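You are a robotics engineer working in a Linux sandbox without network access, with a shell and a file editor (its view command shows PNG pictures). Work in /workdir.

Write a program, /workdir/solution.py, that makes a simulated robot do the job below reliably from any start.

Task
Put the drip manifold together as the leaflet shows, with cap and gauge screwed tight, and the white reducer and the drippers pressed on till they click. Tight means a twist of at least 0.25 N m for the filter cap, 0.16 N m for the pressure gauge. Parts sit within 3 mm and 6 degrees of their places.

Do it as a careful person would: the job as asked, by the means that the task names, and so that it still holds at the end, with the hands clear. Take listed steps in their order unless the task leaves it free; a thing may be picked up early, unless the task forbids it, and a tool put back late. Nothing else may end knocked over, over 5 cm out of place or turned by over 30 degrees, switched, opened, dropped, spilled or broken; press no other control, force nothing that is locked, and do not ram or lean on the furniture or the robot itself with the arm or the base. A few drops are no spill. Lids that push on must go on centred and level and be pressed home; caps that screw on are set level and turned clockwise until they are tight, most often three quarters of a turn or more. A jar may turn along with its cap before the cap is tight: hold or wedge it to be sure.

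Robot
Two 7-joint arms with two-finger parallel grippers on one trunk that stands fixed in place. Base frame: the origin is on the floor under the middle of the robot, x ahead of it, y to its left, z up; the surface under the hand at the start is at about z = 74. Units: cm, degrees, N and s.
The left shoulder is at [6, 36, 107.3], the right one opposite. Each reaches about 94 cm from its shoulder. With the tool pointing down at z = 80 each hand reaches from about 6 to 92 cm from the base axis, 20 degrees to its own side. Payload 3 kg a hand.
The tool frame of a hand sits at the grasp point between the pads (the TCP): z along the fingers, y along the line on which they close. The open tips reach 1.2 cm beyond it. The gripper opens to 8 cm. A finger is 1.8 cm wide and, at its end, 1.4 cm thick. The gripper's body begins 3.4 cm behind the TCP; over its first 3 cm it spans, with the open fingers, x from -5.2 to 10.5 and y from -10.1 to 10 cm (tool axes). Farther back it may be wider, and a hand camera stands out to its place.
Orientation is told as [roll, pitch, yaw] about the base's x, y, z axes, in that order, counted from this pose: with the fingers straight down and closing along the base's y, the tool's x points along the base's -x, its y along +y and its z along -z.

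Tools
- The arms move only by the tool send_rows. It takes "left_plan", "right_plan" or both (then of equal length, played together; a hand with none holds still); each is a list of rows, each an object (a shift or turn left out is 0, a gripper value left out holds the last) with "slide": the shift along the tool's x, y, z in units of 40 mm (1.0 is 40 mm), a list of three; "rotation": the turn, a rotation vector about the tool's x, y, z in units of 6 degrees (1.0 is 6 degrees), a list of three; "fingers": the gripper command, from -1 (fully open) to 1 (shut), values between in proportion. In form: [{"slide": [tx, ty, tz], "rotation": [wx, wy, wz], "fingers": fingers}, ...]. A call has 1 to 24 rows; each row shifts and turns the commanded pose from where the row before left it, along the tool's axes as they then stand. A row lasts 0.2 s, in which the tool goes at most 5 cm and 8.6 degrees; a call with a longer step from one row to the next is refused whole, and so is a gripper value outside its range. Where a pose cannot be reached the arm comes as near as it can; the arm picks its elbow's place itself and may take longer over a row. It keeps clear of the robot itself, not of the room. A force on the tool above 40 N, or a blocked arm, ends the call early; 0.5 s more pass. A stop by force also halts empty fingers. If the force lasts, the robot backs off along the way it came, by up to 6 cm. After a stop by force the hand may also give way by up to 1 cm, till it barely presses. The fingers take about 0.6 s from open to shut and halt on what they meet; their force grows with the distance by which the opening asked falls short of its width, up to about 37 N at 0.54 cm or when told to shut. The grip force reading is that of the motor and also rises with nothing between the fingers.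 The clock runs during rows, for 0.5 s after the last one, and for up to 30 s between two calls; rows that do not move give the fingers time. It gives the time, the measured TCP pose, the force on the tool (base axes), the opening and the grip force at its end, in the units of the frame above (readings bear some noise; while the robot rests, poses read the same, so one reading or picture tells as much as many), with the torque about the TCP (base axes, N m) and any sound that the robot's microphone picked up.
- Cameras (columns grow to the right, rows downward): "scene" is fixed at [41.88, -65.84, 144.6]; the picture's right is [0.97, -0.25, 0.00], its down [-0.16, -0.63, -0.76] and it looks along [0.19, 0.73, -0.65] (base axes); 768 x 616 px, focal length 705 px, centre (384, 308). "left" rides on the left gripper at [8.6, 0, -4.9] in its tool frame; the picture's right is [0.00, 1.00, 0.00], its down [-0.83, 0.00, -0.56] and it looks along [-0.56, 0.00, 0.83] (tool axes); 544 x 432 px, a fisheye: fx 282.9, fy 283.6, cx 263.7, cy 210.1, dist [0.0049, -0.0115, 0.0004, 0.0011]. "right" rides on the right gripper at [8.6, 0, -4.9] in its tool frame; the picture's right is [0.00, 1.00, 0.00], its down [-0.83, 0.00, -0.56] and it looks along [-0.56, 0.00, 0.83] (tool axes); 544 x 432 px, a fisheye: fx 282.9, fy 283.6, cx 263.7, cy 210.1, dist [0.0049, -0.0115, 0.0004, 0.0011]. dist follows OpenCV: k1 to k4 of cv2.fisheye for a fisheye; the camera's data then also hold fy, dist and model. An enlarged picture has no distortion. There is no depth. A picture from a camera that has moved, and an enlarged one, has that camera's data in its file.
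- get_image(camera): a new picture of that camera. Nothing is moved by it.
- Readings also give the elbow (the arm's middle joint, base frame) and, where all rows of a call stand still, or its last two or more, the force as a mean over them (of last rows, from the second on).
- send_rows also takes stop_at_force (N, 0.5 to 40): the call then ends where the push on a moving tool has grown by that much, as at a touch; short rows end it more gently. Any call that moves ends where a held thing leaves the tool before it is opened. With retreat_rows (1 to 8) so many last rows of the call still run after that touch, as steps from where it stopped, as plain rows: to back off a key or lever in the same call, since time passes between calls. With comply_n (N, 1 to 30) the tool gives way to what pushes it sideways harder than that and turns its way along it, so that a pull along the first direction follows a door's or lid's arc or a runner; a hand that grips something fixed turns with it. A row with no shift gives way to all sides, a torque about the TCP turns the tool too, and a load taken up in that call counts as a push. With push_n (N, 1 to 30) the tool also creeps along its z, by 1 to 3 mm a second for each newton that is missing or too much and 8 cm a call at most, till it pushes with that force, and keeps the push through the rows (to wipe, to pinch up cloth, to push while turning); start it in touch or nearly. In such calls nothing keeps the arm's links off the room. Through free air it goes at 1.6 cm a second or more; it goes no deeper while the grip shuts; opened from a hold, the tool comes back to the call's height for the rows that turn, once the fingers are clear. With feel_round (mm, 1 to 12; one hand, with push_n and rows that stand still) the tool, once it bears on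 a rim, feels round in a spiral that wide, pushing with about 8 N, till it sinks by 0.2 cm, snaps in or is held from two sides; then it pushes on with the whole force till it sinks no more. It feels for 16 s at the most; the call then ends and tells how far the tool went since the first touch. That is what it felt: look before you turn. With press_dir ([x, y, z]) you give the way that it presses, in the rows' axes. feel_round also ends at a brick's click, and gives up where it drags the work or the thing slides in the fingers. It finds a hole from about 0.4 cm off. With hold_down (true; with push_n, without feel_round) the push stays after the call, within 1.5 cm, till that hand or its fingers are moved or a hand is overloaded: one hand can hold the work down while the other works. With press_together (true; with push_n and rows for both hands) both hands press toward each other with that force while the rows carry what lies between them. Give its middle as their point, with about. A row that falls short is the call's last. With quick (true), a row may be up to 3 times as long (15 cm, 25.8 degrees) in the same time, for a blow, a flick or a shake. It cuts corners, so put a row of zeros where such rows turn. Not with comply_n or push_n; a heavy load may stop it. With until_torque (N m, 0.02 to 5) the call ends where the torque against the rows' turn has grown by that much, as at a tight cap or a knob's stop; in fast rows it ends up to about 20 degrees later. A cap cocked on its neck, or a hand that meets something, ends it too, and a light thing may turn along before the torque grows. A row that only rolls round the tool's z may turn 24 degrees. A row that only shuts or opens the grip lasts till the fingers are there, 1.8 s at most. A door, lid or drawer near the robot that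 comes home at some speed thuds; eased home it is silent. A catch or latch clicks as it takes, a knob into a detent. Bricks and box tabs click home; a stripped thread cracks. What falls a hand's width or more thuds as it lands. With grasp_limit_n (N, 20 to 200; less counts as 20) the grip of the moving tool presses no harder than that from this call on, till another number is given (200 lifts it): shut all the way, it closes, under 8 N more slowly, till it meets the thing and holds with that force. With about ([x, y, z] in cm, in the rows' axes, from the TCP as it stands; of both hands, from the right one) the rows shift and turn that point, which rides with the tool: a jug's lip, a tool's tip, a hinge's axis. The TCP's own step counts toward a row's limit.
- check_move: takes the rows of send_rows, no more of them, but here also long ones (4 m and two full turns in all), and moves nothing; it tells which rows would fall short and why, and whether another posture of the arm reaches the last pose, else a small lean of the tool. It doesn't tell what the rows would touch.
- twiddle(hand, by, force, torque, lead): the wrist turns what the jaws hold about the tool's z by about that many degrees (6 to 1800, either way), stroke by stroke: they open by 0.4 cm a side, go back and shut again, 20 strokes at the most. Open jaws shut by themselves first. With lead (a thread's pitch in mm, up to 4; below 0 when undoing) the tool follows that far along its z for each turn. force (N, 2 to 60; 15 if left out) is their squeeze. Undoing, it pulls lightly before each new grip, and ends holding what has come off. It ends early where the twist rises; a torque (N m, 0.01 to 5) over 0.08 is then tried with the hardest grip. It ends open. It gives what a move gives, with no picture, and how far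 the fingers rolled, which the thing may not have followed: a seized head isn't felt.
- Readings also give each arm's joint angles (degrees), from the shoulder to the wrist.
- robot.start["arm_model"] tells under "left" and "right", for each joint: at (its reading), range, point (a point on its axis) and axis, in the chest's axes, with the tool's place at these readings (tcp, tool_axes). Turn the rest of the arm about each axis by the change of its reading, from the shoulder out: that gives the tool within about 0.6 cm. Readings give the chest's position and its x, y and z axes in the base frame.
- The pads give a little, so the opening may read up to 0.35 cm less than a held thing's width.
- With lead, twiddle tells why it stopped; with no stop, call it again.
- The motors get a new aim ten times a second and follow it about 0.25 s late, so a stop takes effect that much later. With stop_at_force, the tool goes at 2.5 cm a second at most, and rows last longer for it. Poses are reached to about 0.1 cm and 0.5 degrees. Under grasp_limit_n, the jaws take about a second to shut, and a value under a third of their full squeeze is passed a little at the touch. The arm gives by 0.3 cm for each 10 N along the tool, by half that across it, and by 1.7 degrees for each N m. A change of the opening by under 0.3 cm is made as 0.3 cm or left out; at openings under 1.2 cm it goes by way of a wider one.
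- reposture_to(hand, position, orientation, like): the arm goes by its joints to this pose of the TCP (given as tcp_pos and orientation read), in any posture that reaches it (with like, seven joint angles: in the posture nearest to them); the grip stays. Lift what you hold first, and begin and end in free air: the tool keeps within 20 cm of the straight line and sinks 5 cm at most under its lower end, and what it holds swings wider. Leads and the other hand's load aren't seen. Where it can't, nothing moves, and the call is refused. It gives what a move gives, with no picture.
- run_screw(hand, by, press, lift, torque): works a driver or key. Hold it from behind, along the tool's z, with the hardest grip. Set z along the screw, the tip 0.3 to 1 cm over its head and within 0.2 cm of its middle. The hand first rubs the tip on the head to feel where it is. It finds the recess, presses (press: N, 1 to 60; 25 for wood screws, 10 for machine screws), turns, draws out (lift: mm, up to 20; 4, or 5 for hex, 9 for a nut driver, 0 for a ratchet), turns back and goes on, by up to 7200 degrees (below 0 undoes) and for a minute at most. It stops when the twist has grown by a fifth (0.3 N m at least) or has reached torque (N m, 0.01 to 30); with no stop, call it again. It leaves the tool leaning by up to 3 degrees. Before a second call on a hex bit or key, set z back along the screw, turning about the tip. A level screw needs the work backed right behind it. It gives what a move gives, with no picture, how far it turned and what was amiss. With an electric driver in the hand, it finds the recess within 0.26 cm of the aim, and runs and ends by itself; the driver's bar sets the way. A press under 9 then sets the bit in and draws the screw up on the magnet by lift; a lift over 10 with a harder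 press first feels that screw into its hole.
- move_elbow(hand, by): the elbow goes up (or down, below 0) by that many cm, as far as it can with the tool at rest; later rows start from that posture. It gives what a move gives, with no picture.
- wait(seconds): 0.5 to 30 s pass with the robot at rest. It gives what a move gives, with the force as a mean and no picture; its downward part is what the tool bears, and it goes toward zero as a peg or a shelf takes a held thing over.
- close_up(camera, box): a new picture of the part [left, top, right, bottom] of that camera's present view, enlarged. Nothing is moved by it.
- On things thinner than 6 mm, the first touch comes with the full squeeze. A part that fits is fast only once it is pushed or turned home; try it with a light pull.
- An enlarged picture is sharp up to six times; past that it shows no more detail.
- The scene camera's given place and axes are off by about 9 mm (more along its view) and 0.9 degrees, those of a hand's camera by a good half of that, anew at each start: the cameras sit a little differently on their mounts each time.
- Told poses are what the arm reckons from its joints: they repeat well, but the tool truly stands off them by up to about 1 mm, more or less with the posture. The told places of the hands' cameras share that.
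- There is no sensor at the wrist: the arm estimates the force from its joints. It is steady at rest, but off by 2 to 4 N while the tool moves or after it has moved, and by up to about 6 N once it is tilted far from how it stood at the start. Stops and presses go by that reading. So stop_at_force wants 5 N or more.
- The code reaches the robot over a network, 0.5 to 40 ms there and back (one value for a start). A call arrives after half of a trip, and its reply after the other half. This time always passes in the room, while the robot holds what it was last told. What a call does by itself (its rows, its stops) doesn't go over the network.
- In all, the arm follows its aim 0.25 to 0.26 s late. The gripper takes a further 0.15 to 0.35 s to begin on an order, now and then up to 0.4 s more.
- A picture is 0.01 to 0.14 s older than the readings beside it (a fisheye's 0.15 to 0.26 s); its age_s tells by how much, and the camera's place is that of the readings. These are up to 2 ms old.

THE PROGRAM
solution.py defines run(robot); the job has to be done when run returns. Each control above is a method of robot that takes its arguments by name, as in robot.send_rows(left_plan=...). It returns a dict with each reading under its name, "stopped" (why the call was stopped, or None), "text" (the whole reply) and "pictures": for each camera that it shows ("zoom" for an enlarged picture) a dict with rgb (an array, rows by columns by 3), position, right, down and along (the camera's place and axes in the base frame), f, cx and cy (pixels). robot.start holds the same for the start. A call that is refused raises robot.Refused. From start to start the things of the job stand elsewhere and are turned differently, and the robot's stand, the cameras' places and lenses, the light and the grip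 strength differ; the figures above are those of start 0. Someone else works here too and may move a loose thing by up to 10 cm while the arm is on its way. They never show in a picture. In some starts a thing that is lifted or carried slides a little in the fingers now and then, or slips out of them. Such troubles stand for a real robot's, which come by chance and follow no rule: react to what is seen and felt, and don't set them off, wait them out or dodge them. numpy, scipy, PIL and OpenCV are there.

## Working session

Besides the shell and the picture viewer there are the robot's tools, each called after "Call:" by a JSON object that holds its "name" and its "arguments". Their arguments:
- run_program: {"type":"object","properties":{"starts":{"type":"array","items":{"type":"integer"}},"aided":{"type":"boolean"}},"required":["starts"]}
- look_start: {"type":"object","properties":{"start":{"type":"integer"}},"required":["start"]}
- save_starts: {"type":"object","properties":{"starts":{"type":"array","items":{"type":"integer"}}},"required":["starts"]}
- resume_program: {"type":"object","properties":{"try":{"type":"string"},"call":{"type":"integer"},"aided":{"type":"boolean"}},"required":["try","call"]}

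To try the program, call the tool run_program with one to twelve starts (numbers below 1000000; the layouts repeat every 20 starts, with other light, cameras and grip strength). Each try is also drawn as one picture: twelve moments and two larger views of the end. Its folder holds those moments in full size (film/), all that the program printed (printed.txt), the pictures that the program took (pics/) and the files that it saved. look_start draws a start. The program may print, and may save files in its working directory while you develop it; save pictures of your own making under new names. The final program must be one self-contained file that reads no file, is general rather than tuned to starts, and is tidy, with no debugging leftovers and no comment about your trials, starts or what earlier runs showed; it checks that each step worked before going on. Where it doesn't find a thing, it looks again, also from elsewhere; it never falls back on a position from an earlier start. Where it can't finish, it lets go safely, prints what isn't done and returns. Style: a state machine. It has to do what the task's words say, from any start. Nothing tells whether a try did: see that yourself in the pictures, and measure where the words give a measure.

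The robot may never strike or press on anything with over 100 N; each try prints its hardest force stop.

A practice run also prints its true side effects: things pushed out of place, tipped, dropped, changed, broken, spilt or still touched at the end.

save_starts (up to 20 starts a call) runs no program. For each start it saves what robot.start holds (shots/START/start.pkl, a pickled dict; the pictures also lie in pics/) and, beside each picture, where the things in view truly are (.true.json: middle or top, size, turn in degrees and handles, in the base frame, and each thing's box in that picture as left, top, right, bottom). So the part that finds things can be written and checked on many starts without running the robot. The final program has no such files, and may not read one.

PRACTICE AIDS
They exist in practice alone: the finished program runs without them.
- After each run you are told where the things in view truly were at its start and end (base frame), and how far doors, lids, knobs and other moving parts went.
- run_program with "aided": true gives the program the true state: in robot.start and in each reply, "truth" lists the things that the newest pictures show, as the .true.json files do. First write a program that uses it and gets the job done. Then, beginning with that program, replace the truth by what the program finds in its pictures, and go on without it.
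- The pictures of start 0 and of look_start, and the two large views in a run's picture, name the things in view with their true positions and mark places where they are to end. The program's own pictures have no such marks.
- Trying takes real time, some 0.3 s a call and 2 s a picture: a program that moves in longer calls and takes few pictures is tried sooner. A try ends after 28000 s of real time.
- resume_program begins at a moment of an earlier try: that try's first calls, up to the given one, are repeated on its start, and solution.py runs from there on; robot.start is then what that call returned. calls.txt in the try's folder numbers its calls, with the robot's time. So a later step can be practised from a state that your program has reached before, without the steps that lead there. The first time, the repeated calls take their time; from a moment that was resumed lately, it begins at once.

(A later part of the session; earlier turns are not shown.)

```bash
cd /workdir; cat mock.py; cat lg.sh; grep -n "in hand\|by taker\|== HAND_OVER\|trouble" runs/026_start105/log.txt | cut -c1-200 | head -80
```

```text
"""Kinematic mock: runs the state machine with perception stubbed by the truth. usage: mock.py [-v] [-d p] starts"""
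import dev, time, sys, random, traceback
from dev import *
G=dev.__dict__
class Refused(Exception): pass
class Mock:
    Refused=Refused
    def __init__(s,start,drop=0.0,seed=0):
        s.b,s.H=bench_for(start); s.st=pickle.load(open(f'/workdir/shots/{start}/start.pkl','rb')); s.start=s.st
        s.parts=[Part(p.kind,p.frame) for p in s.b.loose]; s.b.loose=s.parts
        s.t=0; s.mz=0; s.calls=0; s.pics=0; s.drop=drop; s.rnd=random.Random(seed+start); s.notes=Counter(); s.turned={}; s.done={}
        s.h={}
        for n,sd in (('left',1),('right',-1)):
            h=Hand(n,sd); h.pose=Frame(s.st[n+'_tcp_pos'],Rotation.from_euler('xyz',s.st[n+'_orientation'],degrees=True).as_matrix()@FINGERS_DOWN); s.h[n]=h
        s.h['left'].other,s.h['right'].other=s.h['right'],s.h['left']; s.state=''
    def reply(s,stopped=None,heard=None):
        r=dict(stopped=stopped,heard=heard,time=s.t); s.calls+=1
        for n,h in s.h.items():
            r[n+'_tcp_pos']=h.pose.p.tolist(); r[n+'_orientation']=Rotation.from_matrix(h.pose.R@FINGERS_DOWN.T).as_euler('xyz',degrees=True).tolist()
            r[n+'_grip_width']=h.width; r[n+'_force']=[0,0,0]; r[n+'_moment']=[0,0,s.mz]; r[n+'_joint angles']=[0,10,0,100,0,50,0]
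        return r
    def note(s,x):
        s.notes[s.state+':'+x]+=1; log('   MOCK',x)
    def step_of(s,p):
        for st in STEPS:
            if st.kind is p.kind and np.linalg.norm((p.frame.p-s.b.manifold(st.place))[:2])<0.5 and p.frame.axis[2]>0.9 and p.frame.p[2]-s.b.manifold(st.place)[2]<st.entry+0.3: return st
    def fingers(s,h,w):
        if w<0.1:
            if h.load: return
            best=None
            for p in s.parts:
                q=h.pose.local(p.frame(p.kind.skin)); m=(abs(q[:,0])<0.95)&(q[:,2]<1.2)&(q[:,2]>-2)&(abs(q[:,1])<h.width/2+0.2)
                if m.any() and (best is None or np.ptp(q[m,1])>best[0]): best=(np.ptp(q[m,1]),p,np.ptp(q[m,1]))
            if best:
                _,p,sp=best; h.load=p; h.held=h.pose.inverse()@p.frame; h.width=max(sp,0.63) if p.kind is not SEAL else 2.3 if sp>3 else 0.63
                if p.kind is SEAL and sp>3: h.held.p[2]=1.08
            else: h.width=0
        else:
            p=h.load; h.width=w; h.load=None
            if p and h.other.load is not p:
                st=s.step_of(p)
                if st:
                    if st.then in (State.LAY,State.LET_GO): p.frame=Frame(s.b.manifold(st.place)); s.done[p]=st
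                else: s.settle(p)
    def settle(s,p):
        ax=p.frame.axis; rise=math.degrees(math.asin(np.clip(ax[2],-1,1)))
        rests=[r for r in p.kind.rests+p.kind.tumbles if not (p.kind is SEAL and r.height>1)]
        r=min(rests,key=lambda r:abs(r.rise-rise)); fall=p.frame.p[2]-TABLE-r.height
        if fall>0.6 or abs(r.rise-rise)>12: s.note('%s released %.1f up, %d deg off'%(p.kind.name,fall,abs(r.rise-rise)))
        p.frame=Frame((*p.frame.p[:2],TABLE+r.height),turn(EZ,heading(ax))@turn(EY,90-r.rise))
    def fall(s,h):
        p=h.load; h.load=None; h.width=0; s.note('DROP '+p.kind.name)
        r=s.rnd.choice([r for r in p.kind.rests+p.kind.tumbles if not (p.kind is SEAL and r.height>1)])
        for _ in range(999):
            p.frame=Frame((*(p.frame.p[:2]*0+h.pose.p[:2]+[s.rnd.gauss(0,8),s.rnd.gauss(0,8)]),TABLE+r.height),turn(EZ,s.rnd.uniform(0,360))@turn(EY,90-r.rise))
            if room(p.frame(p.kind.skin),s.b.solids(p))>0.02: break
    def send_rows(s,left_plan=None,right_plan=None,stop_at_force=None,until_torque=None,grasp_limit_n=None):
        plans={n:p for n,p in (('left',left_plan),('right',right_plan)) if p}; N=len(next(iter(plans.values()))); assert 1<=N<=24
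        heard=None; s.t+=0.5; s.mz=0
        for i in range(N):
            s.t+=0.2
            for n,pl in plans.items():
                h=s.h[n]; row=pl[i]; d=np.array(row['slide'])*4; w=np.array(row['rotation'])*6
                roll=np.allclose(d,0,atol=1e-3) and np.allclose(w[:2],0,atol=1e-2)
                if np.linalg.norm(d)>5 or np.linalg.norm(w)>(24 if roll else 8.6): raise Refused('row too long %s %s'%(d,w))
                old=h.pose; h.pose=old@Frame(d,spin(w)); moving=np.linalg.norm(d)+np.linalg.norm(w)>1e-3
                if h.slack(h.pose)<-0.1: s.note('out of reach')
                if abs(h.twist(h.pose))>158: s.note('twist')
                p=h.load
                if p and h.other.load is not p and moving:
                    was=p.frame; new=h.pose@h.held; p.frame=new; st=s.step_of(p)
                    if st:
                        home=s.b.manifold(st.place); z=new.p[2]-home[2]
                        if st.then is State.SCREW:
                            T=s.turned.get(p,0)
                            if T or z<st.touch:
                                T=s.turned[p]=T+wrap(tool_yaw(old)-tool_yaw(h.pose)); p.frame=Frame(home+EZ*st.touch*max(0,1-T/1080))
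                                if T>1080:
                                    s.done[p]=st; s.mz=0.45
                                    if until_torque: return s.reply('the torque grew')
                        if st.then is State.PRESS and z<-0.7 and p not in s.done: heard='snap'; s.done[p]=st
                        if p in s.done: p.frame=Frame(home)
                        if stop_at_force and z<st.touch and st.then is not State.LAY and h.pose.p[2]<old.p[2]:
                            h.pose=h.pose.moved((st.touch-z)*EZ); p.frame=h.pose@h.held; return s.reply('force')
                    elif s.drop and h.pose.p[2]>80 and s.rnd.random()<s.drop: s.fall(h); return s.reply('the held thing left','thud')
                if 'fingers' in row and (i==0 and not moving or i==min(3,N-1)):
                    s.fingers(h,(1-row['fingers'])*4); s.t+=1.2*(N==1)
                if moving:
                    mine=h.load; sol=s.b.fixed()+[x for q in s.parts if q is not mine and not (q.kind is SEAL and s.state in('PICK','SET_DOWN','CHECK')) for x in q.solids()]
                    g=hand_room(h.pose,h.width,sol,ample=0.3)
                    if g<-0.05: s.note('hand hits'); log('      gap %.2f'%g,h,[q.kind.name for q in s.parts if q is not mine and hand_room(h.pose,h.width,q.solids())<0])
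                    if mine and not s.step_of(mine) and room(mine.frame(mine.kind.skin),sol,0.3)<-0.1: s.note('load hits')
                    if np.linalg.norm(h.pose.p-h.other.pose.p)<45 and hand_room(h.pose,h.width,h.other.solids(),ample=0.3)<0: s.note('hands hit')
        return s.reply(None,heard)
    def wait(s,seconds): s.t+=seconds; return s.reply()
    def get_image(s,camera): s.pics+=1; return dict(pictures={camera:s.st['pictures'][camera]})
    def close_up(s,camera,box):
        assert box[2]-box[0]>3 and box[3]-box[1]>3,box
        s.pics+=1; return dict(pictures={'zoom':s.st['pictures'][camera]})
def text(a):
    if isinstance(a,Hand): return '%s %s y%.0f w%.2f'%(a.name[0],a.pose.p.round(1),tool_yaw(a.pose),a.width)
    if isinstance(a,Grasp): return '%s %s %s c%.1f %s y%.0f w%.1f span%.1f %s'%(a.part.kind.name,a.then.name,a.hand.name,a.cost,a.pose.p.round(1),tool_yaw(a.pose),a.width,a.span,'seat %s t%.0f c%.1f n%d'%(a.seat.hand.name,a.seat.tilt,a.seat.cost,len(a.seat.yaws)) if a.seat else '')
    return str(a)
def play(start,verbose,drop,seed=0):
    M=Mock(start,drop,seed); line=[]
    def mylog(*a):
        if a[0]=='==': M.state=a[1]
        if a[0]=='planned' and a[1]: g=a[1]; line.append('%s:%s%s%.0f%s'%(g.part.kind.name[:3],g.then.name[0],g.hand.name[0],g.cost,'/t%dn%d'%(round(g.seat.tilt),len(g.seat.yaws)) if g.seat and (abs(g.seat.tilt)>1 or len(g.seat.yaws)>1) else ''))
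        if verbose: print('%.0f'%M.t,*map(text,a))
    G['log']=globals()['log']=mylog
    def pr(*a): line.append('<'+' '.join(map(str,a))+'>'); mylog('PRINT',*a)
    G['print']=pr
    def near(kind,p): return min((q for q in M.parts if kind is None or q.kind is kind),key=lambda q:np.linalg.norm(q.frame.p-p))
    G['find_parts']=lambda kind,fallen,views,fixed,area:[Part(kind,p.frame,0.9) for p in M.parts if p.kind is kind and p not in M.done and not any(h.load is p for h in M.h.values()) and (abs(p.frame.p[:2]-area[0])<area[1]).all() and any(v.shows(p.frame(kind.skin)).mean()>0.5 for v in views)]
    G['locate_resting']=lambda kind,guess,*a:(0.9,near(kind,guess.p).frame)
    G['locate']=lambda shape,guess,*a:(0.9,near(None,guess.p).frame)
    G['find_in_hand']=lambda kind,held,view:(0.9,M.h[view.hand.name].held)
    G['find_on_seat']=lambda kind,home,views:(0.9,near(kind,home.p).frame)
    G['match_sockets']=lambda *a:(0.9,M.b.manifold)
    G['socket_marks']=lambda *a:[0]*6
    G['pad_marks']=lambda *a:[]
    G['solve_mount']=lambda *a:(CAMERA,M.b.manifold,0.01)
    G['colour_gain']=lambda v:np.ones(3)
    Bench.find_slabs=lambda self,views:self.slabs.update(M.b.slabs)
    Bench.refit_rack=lambda self,view:None
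    t=time.time()
    try: Job(M).run()
    except Exception: line.append(traceback.format_exc())
    print(start,'done',len(M.done),'robot %.0f calls %d pics %d cpu %.0f'%(M.t,M.calls,M.pics,time.time()-t),' '.join(line),dict(M.notes),flush=True)
if __name__=='__main__':
    a=sys.argv[1:]; v='-v' in a; a=[x for x in a if x!='-v']; d=0; seed=0
    if '-d' in a: i=a.index('-d'); d=float(a[i+1]); del a[i:i+2]
    if '-s' in a: i=a.index('-s'); seed=int(a[i+1]); del a[i:i+2]
    for s in a: play(int(s),v,d,seed)
#!/bin/bash
# lg.sh run [width]: compact log
sed 's/ J\[[^]]*\]//' /workdir/runs/$1/log.txt | grep -v '\[pic' | cut -c1-${2:-175}
87: 155.2   in hand fits [np.float64(0.89), np.float64(0.46), np.float64(0.9), np.float64(0.38), np.float64(0.9)]
88: 155.2 in hand 0.92 [0.01 0.01 0.31] turn 0.7 [-0.01  0.01  3.05] [-0.01 -0.   -1.  ]
120: 185.3 PRINT trouble in PICK: the fingers missed the seal
143: 210.7 PRINT trouble in PICK: the seal slipped out of the fingers
212: 278.6 PRINT trouble in BRING: the seal slipped out of the fingers
257: 328.5   in hand fits [np.float64(1.0), np.float64(1.0), np.float64(1.0), np.float64(1.0)]
258: 328.5 in hand 1.03 [-0.1   0.   -0.05] turn 0.9 [-0.09 -2.13  0.93] [-0.    0.02 -1.  ]
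289: 355.9   in hand fits [np.float64(0.91), np.float64(0.91), np.float64(0.93), np.float64(0.91), np.float64(0.91)]
290: 355.9 in hand 0.94 [ 0.01 -0.    0.06] turn 1.2 [ 0.02 -0.    0.81] [ 0.02  0.   -1.  ]
338: 450.8   in hand fits [np.float64(0.93), np.float64(0.52), np.float64(0.93), np.float64(0.94), np.float64(0.73), np.float64(0.66), np.float64(0.94), np.float64(0.94), np.float64(0.51)]
339: 450.8 in hand 0.96 [ 0.52  0.   -0.16] turn 3.6 [0.85 0.01 0.92] [-0.21  0.   -0.98]
441: 712.2 PRINT trouble in PICK: the reducer slipped out of the fingers
502: 799.1 == HAND_OVER reducer
504: 804.4 PRINT trouble in HAND_OVER: the reducer slipped out of the fingers
542: 852.1 == HAND_OVER reducer
545: 857.5   in hand fits [np.float64(0.88), np.float64(0.18), np.float64(0.33), np.float64(0.49), np.float64(0.13)]
546: 857.5 in hand 0.91 [-0.08  0.03 -0.04] turn 1.5 [-2.46  0.03 -0.03] [-1.    0.01  0.05]
550: 863.5 by taker 0.68 [ 0.36 -0.09  0.24] turn 0.5
561: 883.7   in hand fits [np.float64(0.74), np.float64(0.58), np.float64(0.75), np.float64(0.65)]
562: 883.7 in hand 0.77 [-0.12 -0.    0.17] turn 0.7 [-0.12 -0.    0.78] [-0.01  0.   -1.  ]
597: 915.7 == HAND_OVER red dripper
600: 920.5   in hand fits [np.float64(0.82), np.float64(0.92), np.float64(0.17), np.float64(0.83), np.float64(0.53)]
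601: 920.5 in hand 0.92 [-0.65 -0.    0.69] turn 24.7 [-2.36 -0.    1.08] [-0.91 -0.    0.41]
605: 926.9 by taker 0.23 [-0.28  0.08 -0.14] turn 1.9
607: 926.9   in hand fits [np.float64(1.0), np.float64(0.77), np.float64(1.0), np.float64(1.0), np.float64(0.16)]
608: 926.9 in hand 1.03 [ 0.01 -0.01 -0.01] turn 0.6 [-2.35 -0.01  1.07] [-0.92 -0.    0.4 ]
610: 926.9 by taker 0.22 [-0.28  0.09 -0.15] turn 1.8
612: 926.9   in hand fits [np.float64(1.0), np.float64(0.77), np.float64(1.0), np.float64(1.0), np.float64(0.8)]
613: 926.9 in hand 1.03 [-0. -0. -0.] turn 0.1 [-2.36 -0.01  1.07] [-0.92 -0.    0.4 ]
615: 926.9 by taker 0.24 [-0.29  0.09 -0.16] turn 1.8
617: 926.9   in hand fits [np.float64(1.0), np.float64(0.77), np.float64(1.0), np.float64(1.0), np.float64(0.79)]
618: 926.9 in hand 1.03 [-0.  0.  0.] turn 0.1 [-2.36 -0.01  1.08] [-0.92  0.    0.4 ]
619: 926.9 PRINT trouble in HAND_OVER: the red dripper doesn't show to the other hand
625: 942.6 == HAND_OVER red dripper
628: 947.4   in hand fits [np.float64(0.71), np.float64(0.67), np.float64(0.71), np.float64(0.71), np.float64(0.64)]
629: 947.4 in hand 0.74 [-0.01 -0.   -0.01] turn 0.2 [-2.36 -0.01  1.07] [-0.92 -0.    0.4 ]
633: 953.6 by taker 0.25 [-0.21  0.05 -0.2 ] turn 1.5
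635: 953.6   in hand fits [np.float64(1.0), np.float64(0.69), np.float64(1.0), np.float64(1.0), np.float64(1.0)]
636: 953.6 in hand 1.03 [ 0.01 -0.   -0.  ] turn 0.3 [-2.36 -0.01  1.07] [-0.92  0.    0.4 ]
638: 953.6 by taker 0.28 [-0.22  0.09 -0.25] turn 1.8
640: 953.6   in hand fits [np.float64(1.0), np.float64(0.72), np.float64(1.0), np.float64(1.0), np.float64(0.79)]
641: 953.6 in hand 1.03 [0. 0. 0.] turn 0.1 [-2.36 -0.01  1.07] [-0.92  0.    0.4 ]
643: 953.6 by taker 0.25 [-0.22  0.08 -0.23] turn 1.4
645: 953.6   in hand fits [np.float64(0.92), np.float64(0.69), np.float64(1.0), np.float64(1.0), np.float64(0.8)]
646: 953.6 in hand 1.00 [-1.27  0.    0.75] turn 18.2 [-3.63 -0.    1.82] [-1.   -0.    0.09]
647: 953.6 PRINT trouble in HAND_OVER: the red dripper doesn't show to the other hand
653: 969.5 == HAND_OVER red dripper
656: 974.1   in hand fits [np.float64(1.0), np.float64(0.53), np.float64(0.53), np.float64(0.15), np.float64(1.0)]
657: 974.1 in hand 1.03 [0.03 0.   0.01] turn 0.1 [-3.6   0.    1.84] [-1.   -0.    0.09]
661: 980.1 by taker 0.19 [-0.14 -0.04 -0.31] turn 0.9
663: 980.1   in hand fits [np.float64(1.0), np.float64(0.53), np.float64(0.53), np.float64(0.2), np.float64(0.94)]
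664: 980.1 in hand 1.03 [-0.13  0.    0.09] turn 1.2 [-3.75  0.    1.92] [-1.   -0.    0.07]
666: 980.1 by taker 0.20 [-0.15 -0.03 -0.29] turn 1.5
668: 980.1   in hand fits [np.float64(1.0), np.float64(0.53), np.float64(0.56), np.float64(0.22), np.float64(1.0)]
669: 980.1 in hand 1.03 [-0.1   0.    0.06] turn 0.8 [-3.78  0.    1.93] [-1.   -0.    0.07]
671: 980.1 by taker 0.17 [-0.16 -0.03 -0.31] turn 1.3
673: 980.1   in hand fits [np.float64(1.0), np.float64(0.53), np.float64(0.5), np.float64(0.19), np.float64(0.94)]
674: 980.1 in hand 1.03 [-0.01  0.    0.01] turn 0.0 [-3.74  0.01  1.91] [-1.   -0.    0.07]
675: 980.1 PRINT trouble in HAND_OVER: the red dripper doesn't show to the other hand
710:1021.1 == HAND_OVER red dripper
713:1025.6   in hand fits [np.float64(0.77), np.float64(0.4), np.float64(0.16), np.float64(0.75), np.float64(0.53)]
714:1025.6 in hand 0.80 [-0.    0.02 -0.03] turn 1.0 [-1.62  0.02  0.34] [-1.    0.    0.01]
718:1031.7 by taker 1.00 [-0.3  -0.07 -0.15] turn 0.8
729:1051.4   in hand fits [np.float64(1.0), np.float64(1.0), np.float64(0.54), np.float64(1.0), np.float64(1.0)]
730:1051.4 in hand 1.03 [-0.07  0.    0.04] turn 0.2 [0.03 0.   0.75] [-0.13 -0.   -0.99]
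766:1091.1 == HAND_OVER red dripper
769:1094.8   in hand fits [np.float64(0.85), np.float64(0.93), np.float64(0.19), np.float64(0.71), np.float64(0.53)]
770:1094.8 in hand 0.93 [-0.79 -0.    0.76] turn 23.1 [-2.51 -0.01  1.1 ] [-0.92 -0.01  0.38]
774:1101.0 by taker 0.49 [-0.27  0.2  -0.36] turn 1.9
785:1121.3   in hand fits [np.float64(0.45), np.float64(0.78), np.float64(0.44), np.float64(0.45), np.float64(0.78)]
786:1121.3 in hand 0.78 [-0.53  0.01  0.99] turn 24.2 [-0.57  0.01  1.67] [-0.41 -0.01 -0.91]
821:1155.6 == HAND_OVER green dripper
824:1158.8   in hand fits [np.float64(1.0), np.float64(0.86), np.float64(0.2), np.float64(0.89), np.float64(1.0)]
825:1158.8 in hand 1.03 [ 0.04  0.01 -0.05] turn 0.9 [-1.65  0.01  0.29] [-1.    0.    0.01]
829:1164.8 by taker 1.00 [-0.28 -0.01 -0.11] turn 0.9
839:1182.3   in hand fits [np.float64(1.0), np.float64(0.8), np.float64(0.82), np.float64(1.0), np.float64(1.0)]
840:1182.3 in hand 1.03 [-0.01 -0.01  0.01] turn 0.9 [-0.03 -0.01  0.65] [ 0.01  0.01 -1.  ]
875:1219.6 == HAND_OVER green dripper
878:1224.2   in hand fits [np.float64(1.0), np.float64(0.88), np.float64(0.2), np.float64(0.91), np.float64(0.93)]
879:1224.2 in hand 1.03 [ 0.03  0.01 -0.05] turn 0.9 [-1.66  0.    0.29] [-1. -0.  0.]
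```

```bash
cd /workdir; grep -h -i "left the\|leaves\|slipped out" -B2 -A3 runs/026_start1*/log.txt | sed 's/ J\[[^]]*\]//' | cut -c1-230 | head -150; cat exp/hook.py
```

```text
 208.5 strip L [68.09 27.33 77.88] y45 t0 F[ 0.4 -1.2 -1. ] M[ 0.2   0.07 -0.07] w1.20
 210.7 move L [68.02 27.3  80.53] y45 t0 F[-0.6 -1.2 -1.9] M[ 0.17 -0.01 -0.02] w0.00  
 210.7 PRINT trouble in PICK: the seal slipped out of the fingers
 210.7 == RECOVER seal
 211.4 grip 0.0 L [68.02 27.3  80.53] y45 t0 F[-0.6 -1.3 -1.9] M[ 0.18 -0.01 -0.03] w0.00
 216.3 move L [63.09 49.93 98.07] y-0 t0 F[-0.4 -1.1 -1.3] M[ 0.18  0.09 -0.08] w7.95  
--
 276.1 == BRING seal
   HEARD thud at 278.6
 278.6 move L [71.51 12.67 86.21] y26 t0 F[ 0.7  1.  -1.2] M[-0.03  0.05 -0.01] w0.00 stopped in row 9 (left hand): the held thing left the tool; the commanded pose is now the measured one OFF 7.41 7.6
 278.6 PRINT trouble in BRING: the seal slipped out of the fingers
 278.6 == RECOVER seal
 279.3 grip 0.0 L [71.49 12.68 86.19] y26 t0 F[ 0.4  0.8 -0.7] M[ 0.    0.03 -0.04] w0.00
 284.6 move L [62.92 50.01 97.98] y0 t-0 F[ 0.8 -1.2 -0.4] M[ 0.16 -0.04  0.02] w8.00  
--
 708.2 feel L [80.27 19.79 75.81] y-57 t-0 F[ 0.1 -0.2  1.1] M[0.02 0.07 0.05] w4.97 short 0.09 
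 709.7 grip 0.0 L [80.43 20.1  75.88] y-56 t-0 F[1.4 4.2 1.6] M[ 0.21 -0.01  0.3 ] w3.08
 711.1 move L [80.31 19.83 78.3 ] y-57 t-1 F[ 0.6 -0.1 -0.1] M[-0.04  0.09 -0.1 ] w1.00 stopped in row 4 (left hand): the held thing left the tool; the commanded pose is now the measured one OFF 1.06 0.3
 712.2 move L [80.3  19.82 79.35] y-57 t-1 F[ 0.3 -0.9 -1.9] M[ 0.08  0.1  -0.07] w0.00  
 712.2 PRINT trouble in PICK: the reducer slipped out of the fingers
 712.2 == RECOVER reducer
 713.0 grip 0.0 L [80.3  19.82 79.34] y-57 t-1 F[ 0.4 -1.  -1.9] M[ 0.09  0.12 -0.07] w0.00
 718.3 move L [62.96 49.88 98.14] y0 t0 F[-0.5 -0.2 -1.9] M[ 0.07 -0.15 -0.01] w7.97  OFF 0.19 0.4
--
 795.9 feel R [51.81  7.21 75.43] y-151 t0 F[-0.4 -0.2  0.9] M[-0.06 -0.11 -0.06] w5.20 short 0.05 
 797.7 grip 0.0 R [51.81  7.2  75.44] y-151 t0 F[-0.4 -0.2  1. ] M[-0.07 -0.12 -0.03] w3.12
 799.1 move R [51.75  7.24 78.79] y-151 t0 F[ 0.4  0.2 -0.2] M[ 0.05  0.   -0.11] w2.65 stopped in row 6 (right hand): the held thing left the tool; the commanded pose is now the measured one OFF 0.16 0.3
 799.1 == HAND_OVER reducer
 804.4 move R [48.   -0.03 80.99] y90 t-47 F[-0.2 -1.   2.6] M[-0.39  0.22  0.06] w0.00  
 804.4 PRINT trouble in HAND_OVER: the reducer slipped out of the fingers
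 804.4 == RECOVER reducer
 805.2 grip 0.0 R [48.   -0.03 80.99] y90 t-47 F[-0.2 -1.1  2.7] M[-0.39  0.23  0.08] w0.00
 811.5 move R [ 62.76 -50.09  98.03] y-0 t0 F[0.  1.7 0.2] M[-0.25 -0.02  0.02] w8.00  OFF 0.26 0.4
--
 524.2 feel R [ 47.83 -18.18  75.5 ] y-0 t0 F[-0.8  0.1  0.5] M[ 0.1   0.1  -0.19] w5.20 short 0.02 
 526.1 grip 0.0 R [ 47.82 -18.18  75.5 ] y-0 t0 F[-1.   0.   0.5] M[ 0.12  0.1  -0.2 ] w3.12
 527.8 move R [ 47.81 -18.23  78.97] y-0 t0 F[ 1.3 -0.9 -0.4] M[ 0.08  0.35 -0.17] w2.63 stopped in row 7 (right hand): the held thing left the tool; the commanded pose is now the measured one 
 527.8 == HAND_OVER reducer
 532.3 move R [48.01  0.02 80.92] y90 t-47 F[ 0.2 -1.3 -1. ] M[0.2  0.01 0.04] w0.00  
 532.3 PRINT trouble in HAND_OVER: the reducer slipped out of the fingers
 532.3 == RECOVER reducer
 533.0 grip 0.0 R [48.02  0.02 80.93] y90 t-47 F[ 0.1 -1.3 -0.9] M[0.2  0.01 0.03] w0.00
 539.3 move R [ 63.12 -49.97  98.  ] y0 t0 F[-0.1  0.3 -2. ] M[ 0.01  0.05 -0.18] w8.00  
--
 471.6 feel L [76.83 37.6  75.35] y-130 t-0 F[-1.  -0.9  2.4] M[ 0.05 -0.03 -0.07] w4.22 short 0.10 
 473.1 grip 0.0 L [76.83 37.6  75.34] y-130 t-0 F[-0.9 -1.   2.4] M[ 0.05 -0.02 -0.07] w2.69
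 474.5 move L [76.81 37.55 78.73] y-130 t0 F[-0.9 -1.1  1.6] M[ 0.09 -0.02 -0.13] w1.52 stopped in row 6 (left hand): the held thing left the tool; the commanded pose is now the measured one OFF 0.19 0.1
 474.5 == SET_DOWN reducer
 478.3 move L [61.95  3.01 76.92] y180 t-1 F[-0.1  1.   0.9] M[-0.22  0.04 -0.04] w0.00  
 478.3 PRINT trouble in SET_DOWN: the reducer slipped out of the fingers
 478.3 == RECOVER reducer
 479.1 grip 0.0 L [61.96  3.03 76.94] y-180 t-1 F[-0.1  1.1  1. ] M[-0.22  0.04 -0.05] w0.00
 488.1 move L [62.79 50.02 98.  ] y0 t-0 F[ 0.2 -0.5  1.5] M[0.06 0.03 0.  ] w7.96  OFF 0.21 0.3
--
 682.9 move R [ 77.59 -42.1   78.77] y91 t0 F[-1.6  0.1 -2.3] M[-0.08 -0.25 -0.07] w3.74  
 682.9 == SET_DOWN red dripper
 685.4 move R [ 67.35 -18.55  80.85] y102 t-0 F[ 0.8 -1.1 -0.3] M[-0.01 -0.29 -0.07] w1.94 stopped in row 9 (right hand): the held thing left the tool; the commanded pose is now the measured one OFF 13.68 5.4
 685.4 PRINT trouble in SET_DOWN: stopped in row 9 (right hand): the held thing left the tool; the commanded pose is now the measured one
 685.4 == RECOVER red dripper
 686.2 grip 0.0 R [ 67.34 -18.55  80.85] y102 t-0 F[ 0.5 -1.  -0.7] M[-0.07 -0.33  0.05] w0.00
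 692.5 move R [ 63.03 -50.    98.  ] y-0 t0 F[-0.3 -1.6 -0.9] M[ 0.17 -0.34  0.06] w7.97  
import pickle, time, sys, traceback
np.set_printoptions(precision=2, suppress=True, linewidth=250)
SHOTS, LAST, LOG, CALLS, T0 = [], {}, [], [0], time.time()
_view = Rig.view
def _saving(self, hand, picture, screens=()):
    v = _view(self, hand, picture, screens)
    f = sys._getframe(1); names = []
    while f and len(names) < 5: names.append(f.f_code.co_name); f = f.f_back
    ok, png = cv2.imencode('.png', picture['rgb'])
    loads = {h.name: (h.load.kind.name, h.held.p.copy(), h.held.R.copy()) for h in self.hands if h.load}
    SHOTS.append(dict({k: x for k, x in picture.items() if k != 'rgb'}, png=png, cam=hand.name if hand else 'scene', who=names, mount=(hand.mount.p, hand.mount.R) if hand else None,
                      gain=hand.gain if hand else np.ones(3), poses={h.name: (h.pose.p, h.pose.R, h.width) for h in self.hands}, loads=loads,
                      manifold=(hand.manifold.p, hand.manifold.R) if hand and hand.manifold else None,
                      screens=[(s.frame.p, s.frame.R, s.half) for s in v.screens], time=LAST.get('time')))
    LOG.append('   [pic %d %s %s]' % (len(SHOTS) - 1, SHOTS[-1]['cam'], '<'.join(names[:3])))
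    return v
Rig.view = _saving
_read = Rig.read
def _reading(self, reply):
    LAST.clear(); LAST.update(reply)
    if reply.get('heard'): LOG.append('   HEARD %s at %.1f' % (reply['heard'], reply['time']))
    return _read(self, reply)
Rig.read = _reading
def _text(a):
    if isinstance(a, Hand):
        R = a.pose.R
        return '%s %s y%.0f t%.0f F%s M%s w%.2f' % (a.name[0].upper(), a.pose.p, heading(-(swing(a.pose.axis, -EZ) @ R)[:, 0]), math.degrees(math.asin(R[2, 0])), a.force.round(1), a.moment, a.width) + (' J%s' % a.joints.round().astype(int) if VERBOSE_JOINTS else '')
    if isinstance(a, Grasp):
        R = a.pose.R
        return '%s %s %s c%.1f %s y%.0f t%.0f l%.0f w%.2f span%.2f %s' % (a.part.kind.name, a.then.name, a.hand.name, a.cost, a.pose.p, heading(-(swing(a.pose.axis, -EZ) @ R)[:, 0]), math.degrees(math.asin(R[2, 0])), math.degrees(math.asin(R[2, 1])), a.width, a.span,
            'seat %s t%.0f c%.1f n%d' % (a.seat.hand.name, a.seat.tilt, a.seat.cost, len(a.seat.yaws)) if a.seat else '')
    return str(a)
VERBOSE_JOINTS = True
def log(*a): LOG.append('%6.1f ' % LAST.get('time', 0) + ' '.join(map(_text, a)))
_print = print
def print(*a):
    log('PRINT', *a); _print('%.0f' % LAST.get('time', 0), *[str(x)[:110] for x in a])
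def dump():
    pickle.dump(SHOTS, open('shots.pkl', 'wb')); open('log.txt', 'w').write('\n'.join(LOG) + '\n')
_run = run
def run(robot):
    try: _run(robot)
    except Exception: LOG.append(traceback.format_exc()); raise
    finally: _print('robot %.0f s, real %.0f s, cpu %.0f s, %d pics' % (LAST.get('time', 0), time.time() - T0, time.process_time(), len(SHOTS))); dump()
```

```bash
cd /workdir; for s in 105 107 110 115; do echo "#### $s"; ./lg.sh 026_start$s 150 | awk '/== PICK seal/{f=1} /== (RECOVER|SET_DOWN|BRING|LOOK|CHOOSE)/{f=0} f' | grep -v "sharpen" ; done | head -120; cat exp/q2.py
```

```text
#### 105
 169.3 == PICK seal
 172.3 move L [68.07 27.25 80.58] y-0 t0 F[ 0.9 -0.7  0.9] M[0.1  0.21 0.16] w7.00  
 173.5 move L [68.09 27.28 79.9 ] y-0 t-0 F[-0.5  0.4  1.2] M[-0.02 -0.05  0.07] w7.00  
 176.1 feel L [68.1  27.29 77.01] y-0 t0 F[ 0.8 -0.2  1.2] M[0.06 0.15 0.11] w7.00 short 0.02 
 177.8 grip 0.0 L [68.1  27.29 77.02] y0 t0 F[0.6 0.  1.5] M[0.03 0.12 0.12] w4.92
 181.2 strip L [68.1  27.28 77.63] y0 t0 F[ 0.2  1.4 -1.2] M[-0.05  0.06  0.05] w4.90
 183.4 strip L [68.13 27.25 77.93] y0 t0 F[ 0.2 -0.1 -0.4] M[0.14 0.01 0.07] w0.85
 185.3 grip 7.0 L [68.13 27.26 77.93] y0 t0 F[ 0.2 -0.1 -0.5] M[0.12 0.   0.1 ] w6.90
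 185.3 PRINT trouble in PICK: the fingers missed the seal
 193.8 == PICK seal
 196.7 move L [68.09 27.25 80.62] y45 t0 F[-1.  -1.   0.1] M[0.09 0.   0.03] w6.92  
 197.9 move L [68.04 27.31 79.91] y45 t0 F[ 0.6 -0.2  1.3] M[0.05 0.11 0.04] w6.92  
 200.4 feel L [68.05 27.32 77.04] y45 t0 F[-0.1 -0.2  2.2] M[0.07 0.15 0.06] w6.92 short 0.04 
 202.8 grip 0.0 L [68.05 27.31 77.03] y45 t0 F[0.4 0.5 0.6] M[0.04 0.04 0.09] w4.78
 206.3 strip L [68.08 27.32 77.66] y45 t0 F[-0.4  0.3 -0.8] M[ 0.05 -0.06 -0.03] w4.75
 208.5 strip L [68.09 27.33 77.88] y45 t0 F[ 0.4 -1.2 -1. ] M[ 0.2   0.07 -0.07] w1.20
 210.7 move L [68.02 27.3  80.53] y45 t0 F[-0.6 -1.2 -1.9] M[ 0.17 -0.01 -0.02] w0.00  
 210.7 PRINT trouble in PICK: the seal slipped out of the fingers
 238.4 == PICK seal
 241.3 move L [68.11 27.28 80.65] y45 t0 F[ 1.4  0.4 -0.8] M[-0.03  0.29  0.06] w6.95  
 242.5 move L [68.09 27.33 79.89] y45 t0 F[-0.3  0.9  0. ] M[0.   0.03 0.04] w6.95  
 245.0 feel L [68.07 27.32 77.07] y45 t-0 F[-0.8 -0.5  1. ] M[ 0.1  -0.06  0.05] w6.95 short 0.06 
 247.0 grip 0.0 L [68.06 27.31 77.07] y45 t-0 F[-0.8 -0.5  0.9] M[ 0.11 -0.05  0.05] w4.80
 249.9 strip L [68.1  27.32 77.68] y45 t-0 F[ 1.2 -0.1 -0.3] M[0.06 0.18 0.04] w2.25
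 252.1 move L [68.07 27.37 80.58] y45 t-0 F[-0.2  0.2 -2.1] M[ 0.1  -0.02  0.03] w2.25  
 265.3 == PICK seal
 268.1 move L [50.   26.25 78.75] y0 t0 F[-0.6  0.6  0. ] M[-0.02 -0.06 -0.07] w2.95  
 268.9 grip 1.6 L [50.   26.25 78.75] y-0 t0 F[-0.5  0.8  0. ] M[-0.06 -0.06 -0.08] w1.55
 270.1 move L [50.   26.23 78.13] y-0 t0 F[ 1.  -1.4  1.2] M[ 0.22  0.24 -0.06] w1.55  
 272.6 feel L [50.04 26.29 75.3 ] y-0 t0 F[-0.1  0.8  0.5] M[-0.05  0.07  0.  ] w1.55 short 0.05 
 274.0 grip 0.0 L [50.04 26.28 75.31] y0 t0 F[ 0.1 -0.3  0.6] M[0.1  0.04 0.01] w0.62
 276.1 move L [50.11 26.27 78.8 ] y0 t0 F[-0.1 -0.9 -1.8] M[ 0.18  0.08 -0.13] w0.62  
 309.3 == PICK seal
 312.4 move L [68.6  11.62 78.72] y-150 t0 F[-1.   0.1 -0.2] M[ 0.04 -0.03  0.01] w3.00  
 313.1 grip 1.6 L [68.6  11.62 78.72] y-150 t0 F[-1.   0.1 -0.2] M[ 0.05 -0.02 -0.02] w1.60
 314.3 move L [68.62 11.68 78.13] y-150 t0 F[-1.  -0.2 -0.3] M[0.13 0.02 0.03] w1.60  
 316.9 feel L [68.64 11.67 75.34] y-150 t-0 F[-0.6 -0.5  0.7] M[0.25 0.05 0.09] w1.60 short 0.09 stopped in row 10 (left hand): the force on the tool 
 318.4 grip 0.0 L [68.63 11.67 75.35] y-150 t-0 F[-0.2  0.   0.8] M[0.14 0.09 0.09] w0.62
 320.6 move L [68.72 11.66 78.78] y-150 t-0 F[ 0.9  0.7 -1.8] M[ 0.03  0.12 -0.12] w0.62  
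#### 107
 143.6 == PICK seal
 146.6 move L [58.01 22.14 80.55] y-0 t0 F[0.9 0.  0. ] M[0.18 0.03 0.03] w6.89  
 147.8 move L [57.98 22.2  79.89] y-0 t-0 F[-0.6 -1.5  0.8] M[ 0.31 -0.02  0.11] w6.89  
 150.3 feel L [58.01 22.19 77.04] y-0 t-0 F[-0.3 -1.3  2.3] M[ 0.25 -0.06  0.17] w6.89 short 0.04 
 152.6 grip 0.0 L [58.01 22.19 77.04] y-0 t-0 F[-0.4 -1.4  2.3] M[ 0.25 -0.07  0.14] w4.93
 155.1 strip L [57.99 22.15 77.72] y-0 t0 F[-0.3  0.   0.9] M[ 0.02 -0.1  -0.13] w0.88
 157.1 grip 7.0 L [58.   22.18 77.75] y-0 t0 F[-0.6  0.5  0.7] M[-0.02 -0.2  -0.12] w6.91
 157.1 PRINT trouble in PICK: the fingers missed the seal
 165.7 == PICK seal
 168.5 move L [58.09 22.25 80.59] y45 t-0 F[-0.4 -0.8  0.8] M[ 0.05  0.04 -0.03] w6.89  
 169.7 move L [58.03 22.17 79.88] y45 t-0 F[-0.1 -0.3  0.5] M[ 0.22 -0.01  0.1 ] w6.89  
 172.2 feel L [58.05 22.25 77.02] y45 t-0 F[-0.8  0.5 -0.4] M[ 0.1  -0.18  0.09] w6.89 short 0.03 
 174.3 grip 0.0 L [58.01 22.23 77.01] y45 t0 F[0.4 0.5 0.4] M[ 0.04 -0.02 -0.05] w4.77
 176.4 strip L [58.06 22.18 77.69] y45 t0 F[ 0.9  0.6 -0.2] M[ 0.04  0.02 -0.14] w2.45
 178.5 move L [58.04 22.2  80.49] y45 t0 F[-0.3 -0.6  0.2] M[ 0.16 -0.03 -0.14] w2.27  
 192.1 == PICK seal
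 195.0 move L [53.06  2.25 78.77] y0 t0 F[-1.  -0.1  0.1] M[ 0.09 -0.09  0.09] w3.96  
 195.7 grip 1.6 L [53.06  2.26 78.77] y0 t0 F[-1.  -0.1  0.2] M[ 0.11 -0.1   0.09] w2.36
 196.9 move L [53.01  2.18 78.11] y0 t-0 F[ 0.1 -0.4 -0.2] M[ 0.1  -0.04  0.05] w1.57  
 199.4 feel L [52.98  2.19 75.25] y0 t-0 F[0.5 0.7 0.2] M[-0.17 -0.13  0.22] w1.57 short 0.04 
 201.4 grip 0.0 L [53.05  2.25 75.3 ] y-0 t0 F[0.2 0.2 0.1] M[-0.01  0.07 -0.03] w0.61
 203.5 move L [53.    2.22 78.77] y-0 t0 F[ 0.1  0.5 -1.1] M[ 0.08 -0.1  -0.2 ] w0.61  
#### 110
 141.5 == PICK seal
 144.3 move L [57.88 37.27 80.61] y0 t0 F[0.4 0.  1.7] M[0.04 0.05 0.  ] w6.98  
 145.5 move L [58.   37.24 79.89] y0 t-0 F[0.5 0.4 1.9] M[-0.07  0.06  0.05] w6.98  
 148.0 feel L [58.01 37.23 77.04] y0 t-0 F[0.4 1.6 2.9] M[-0.11 -0.03  0.1 ] w6.98 short 0.09 
 149.7 grip 0.0 L [58.01 37.22 77.06] y0 t-0 F[0.1 1.4 3. ] M[-0.1  -0.04  0.1 ] w4.88
 152.2 strip L [58.01 37.24 77.71] y0 t-0 F[0.1 0.7 2.4] M[-0.02 -0.06 -0.12] w0.01
 154.2 grip 7.0 L [58.01 37.24 77.71] y0 t-0 F[0.1 0.9 2.4] M[-0.04 -0.07 -0.13] w7.00
 154.2 PRINT trouble in PICK: the fingers missed the seal
 161.8 == PICK seal
 164.5 move L [57.96 37.37 80.61] y45 t0 F[0.1 0.7 1.3] M[-0.08  0.    0.15] w7.00  
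 165.7 move L [58.   37.26 79.88] y45 t-0 F[-0.3  0.6  0.9] M[-0.05 -0.01  0.08] w7.00  
 168.2 feel L [57.96 37.26 77.09] y45 t-0 F[-0.7  1.5  2.8] M[-0.2  0.   0.1] w7.00 short 0.07 
 169.9 grip 0.0 L [57.97 37.26 77.1 ] y45 t-0 F[-1.7  2.3  4.5] M[-0.19  0.01  0.06] w4.75
 172.5 strip L [57.98 37.19 77.7 ] y45 t-0 F[-0.8  1.9  1.1] M[-0.17 -0.02 -0.09] w0.00
 174.6 grip 7.0 L [57.98 37.18 77.7 ] y45 t-0 F[-0.9  2.   0.9] M[-0.2  -0.03 -0.07] w6.94
 174.6 PRINT trouble in PICK: the fingers missed the seal
 184.9 == PICK seal
 188.4 move L [58.01 37.18 80.57] y-150 t-0 F[-0.6  2.   1.6] M[-0.15 -0.07  0.02] w6.97  
 189.6 move L [58.03 37.19 79.92] y-150 t-0 F[-0.6  2.4  2. ] M[-0.15 -0.13  0.04] w6.97  
 192.1 feel L [58.03 37.22 77.05] y-150 t0 F[-0.8  1.   1.4] M[ 0.09 -0.2   0.14] w6.97 short 0.06 
 194.3 grip 0.0 L [58.02 37.21 77.  ] y-150 t0 F[-0.6  1.5  1.1] M[ 0.   -0.16  0.01] w4.92
 197.5 strip L [58.01 37.14 77.68] y-150 t0 F[-0.6  0.7  1.2] M[ 0.14 -0.12  0.02] w2.29
 199.6 move L [58.03 37.11 80.48] y-150 t-0 F[-0.3  0.6  1.7] M[-0.02 -0.17 -0.05] w2.29  
 216.3 == PICK seal
 219.2 move L [42.88 22.98 78.74] y30 t0 F[1.5 1.  2.5] M[-0.1   0.06  0.01] w2.00  
 219.9 grip 1.6 L [42.87 22.98 78.75] y30 t0 F[1.4 0.7 2.5] M[-0.06  0.01 -0.01] w1.64
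 221.1 move L [42.92 22.95 78.2 ] y30 t0 F[1.  1.6 2.3] M[-0.17  0.03  0.11] w1.64  
 223.6 feel L [42.97 22.89 75.24] y30 t-0 F[0.3 1.4 3.7] M[-0.25 -0.22  0.08] w1.64 short 0.07 
 225.1 grip 0.0 L [42.97 22.89 75.25] y30 t-0 F[0.7 1.4 3.6] M[-0.25 -0.18  0.07] w0.62
 227.2 move L [42.93 22.95 78.72] y30 t-0 F[1.8 0.7 0.4] M[-0.05 -0.04 -0.06] w0.62  
#### 115
  94.3 == PICK seal
  97.2 move L [68.08 22.25 80.63] y0 t-0 F[-0.3 -0.4  1.6] M[-0.03  0.02 -0.04] w7.00  
  98.4 move L [68.04 22.24 79.89] y0 t0 F[-0.6  0.3  0.1] M[-0.15 -0.01 -0.06] w7.00  
 100.9 feel L [68.02 22.24 77.07] y0 t-0 F[-0.5 -0.8  0.3] M[-0.01 -0.07  0.05] w7.00 short 0.05 
 103.2 grip 0.0 L [68.02 22.26 77.1 ] y0 t-0 F[-1.   0.3  2.3] M[-0.17 -0.1  -0.04] w4.91
 105.7 strip L [68.   22.24 77.72] y0 t0 F[-1.1 -0.6  0.3] M[-0.03 -0.08 -0.12] w0.00
 107.8 grip 7.0 L [68.01 22.24 77.73] y0 t0 F[-1.3 -0.7  0.3] M[-0.02 -0.11 -0.11] w6.95
 107.8 PRINT trouble in PICK: the fingers missed the seal
 116.3 == PICK seal
 119.2 move L [68.06 22.16 80.58] y45 t0 F[-0.5 -0.5  0.5] M[-0.09  0.03 -0.08] w7.00  
 120.4 move L [68.05 22.25 79.93] y45 t-0 F[-0.3 -0.9  1.2] M[-0.06 -0.02 -0.13] w7.00  
 122.9 feel L [67.99 22.27 77.03] y45 t0 F[-0.5 -0.6  0.8] M[ 0.08  0.03 -0.07] w7.00 short 0.06 
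 125.9 grip 0.0 L [67.98 22.23 77.04] y45 t0 F[-0.9 -0.4  0.3] M[ 0.05 -0.03 -0.14] w4.79
 129.6 strip L [68.03 22.23 77.68] y45 t0 F[-0.2 -0.5  0.2] M[ 0.01  0.06 -0.19] w2.26
 131.7 move L [68.03 22.25 80.52] y45 t0 F[-0.3  0.   0. ] M[ 0.02 -0.03 -0.24] w2.26  
 143.5 == PICK seal
 146.3 move L [53.   23.16 78.76] y-0 t0 F[ 0.5 -0.3  0.7] M[-0.09  0.03 -0.1 ] w1.97  
 147.0 grip 1.6 L [53.   23.16 78.76] y-0 t0 F[ 0.5 -0.3  0.8] M[-0.1   0.03 -0.09] w1.57
 148.3 move L [53.04 23.22 78.19] y-0 t-0 F[-0.2 -1.5  1.2] M[ 0.11  0.02 -0.13] w1.57  
 150.8 feel L [53.02 23.21 75.29] y0 t0 F[-1.1 -0.1  1.9] M[-0.06 -0.11 -0.03] w1.57 short 0.05 
 152.1 grip 0.0 L [53.03 23.19 75.25] y0 t-0 F[-0.2  0.7  0.4] M[-0.15  0.   -0.05] w0.62
 154.3 move L [53.03 23.16 78.74] y0 t0 F[-1.5  0.1  2. ] M[-0.05 -0.09 -0.17] w0.62  
RING = Shape([Piece(lathe([(2.475, -.22), (2.475, .22)]), 'red')])
def inhand(rig, L):
    v = rig.zoom(L, L.pose(corners((-3.5, -3, -1), (3.5, 3, 3))))
    sy = (L.width + .03) / 4.95
    pl = lambda x, v: L.mount.local((RING.points * (1, sy, 1)) @ spin((x[3], x[4], 0)).T + x[:3])
    f = fit(RING, pl, (0, 0, 1.05, 0, 0), (.3, .1, .2, 10, 10), [v], (.5, .4, .3, .2, .1, .05))
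    return f.x, round(f.support, 2)
def seal_trials(job, trials):
    rig, L = job.rig, job.rig.left
    part = job.bench.of_kind(SEAL)[0]; home = part.frame
    job.take_over(L)
    job.travel(L, Frame((*home.p[:2], 80.5), aim(0)), 6.95)
    job.sharpen(L, part); home = part.frame
    for z, end, step in trials:
        pose = Frame((*home.p[:2], z), aim(0))
        rig.move(L, pose.moved(0.6 * EZ)); rig.move(L, pose, step=0.5)
        rig.shut(L); w0, z0 = L.width, L.pose.p[2]
        n = math.ceil((end - z) / step)
        st = rig.send({L: [pose.moved((end - z) * (k + 1) / n * EZ) for k in range(n)] + [pose.moved((end - z) * EZ)] * 4}, free=False)
        rig.wait(0.7)
        good = 1.8 < L.width < 2.8
        x = inhand(rig, L) if good else ''
        log('TRIAL z %.2f (%.2f) end %.2f (%.2f) step %.2f w0 %.2f -> w %.2f' % (z, z0, end, L.pose.p[2], step, w0, L.width), x, (st or '')[28:70])
        L.order = L.pose
        if good: rig.move(L, Frame((*home.p[:2], 77.68), aim(0)))
        rig.grip(L, 6.95)
        for _ in range(3):
            rig.move(L, Frame((*home.p[:2], 80.5), aim(0)))
            v = rig.zoom(L, SEAL.box(home, 1.5))
            s, fr = max((locate(SEAL.shape, home.moved(d * EZ), [v], 0.3 * np.eye(3), 6 * np.array([EX, EY]), (.5, .4, .3, .2, .1, .05)) for d in (0, 0.4)), key=lambda f: f[0])
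            log('   back %.2f' % s, fr.p - home.p, 'lean %.1f' % angle_between(fr.axis, EZ))
            if s > 0.7 and np.linalg.norm((fr.p - home.p)[:2]) < 0.2 and angle_between(fr.axis, EZ) < 2.5 and fr.p[2] - home.p[2] < 0.2: break
            if s < 0.5: return
            for yaw in (-90, 0):
                rig.move(L, Frame((*home.p[:2], 80.5), aim(yaw))); rig.move(L, Frame((*home.p[:2], 77.0), aim(yaw)), step=1.5)
                rig.grip(L, 4.95); rig.grip(L, 6.95); rig.move(L, Frame((*home.p[:2], 80.5), aim(yaw)))
def reducer_trials(job, count):
    rig = job.rig
    job.steps = [s for s in STEPS if s.kind is REDUCER]; job.progress = Progress()
    for k in range(count):
        if drive(job, State.CHOOSE, (State.HAND_OVER, State.SET_DOWN)) is State.DONE: return
        hand = job.hand; w = hand.width; down = hand.pose.moved(-HOVER * EZ)
        for j in range(4):
            rig.wait(0.6)
            log('TRIAL reducer', k, j, job.grasp.then.name, 'w %.2f -> %.2f' % (w, hand.width))
            if hand.width < EMPTY: break
            part, hand.load = hand.load or part, None
            rig.move(hand, down, step=1.2); rig.grip(hand, job.grasp.width)
            if j == 3: break
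            rig.shut(hand); w = hand.width
            rig.send({hand: hand.through([down.moved(HOVER * EZ)], 1.2) + [down.moved(HOVER * EZ)] * 2})
        hand.load = None; job.bench.loose.append(job.grasp.part); rig.grip(hand, job.grasp.width); rig.move(hand, down.moved(5 * EZ))
        if k == 0 and job.grasp.then is State.SET_DOWN:
            drive(job, State.CHOOSE, (State.SET_DOWN, State.HAND_OVER)); drive(job, State.SET_DOWN, (State.CHOOSE,))
def run(robot):
    job = Job(robot); s = preload(job); job.early = []
    T = [(z, end, step) for z, end, step in ((77.02, 77.66, .33), (76.9, 77.66, .4), (76.8, 77.66, .44), (76.7, 77.7, .5), (76.8, 77.85, .55), (76.8, 77.66, .2), (76.6, 77.7, .6))]
    seal_trials(job, T + T)
    reducer_trials(job, 3)
    job.withdraw()
```

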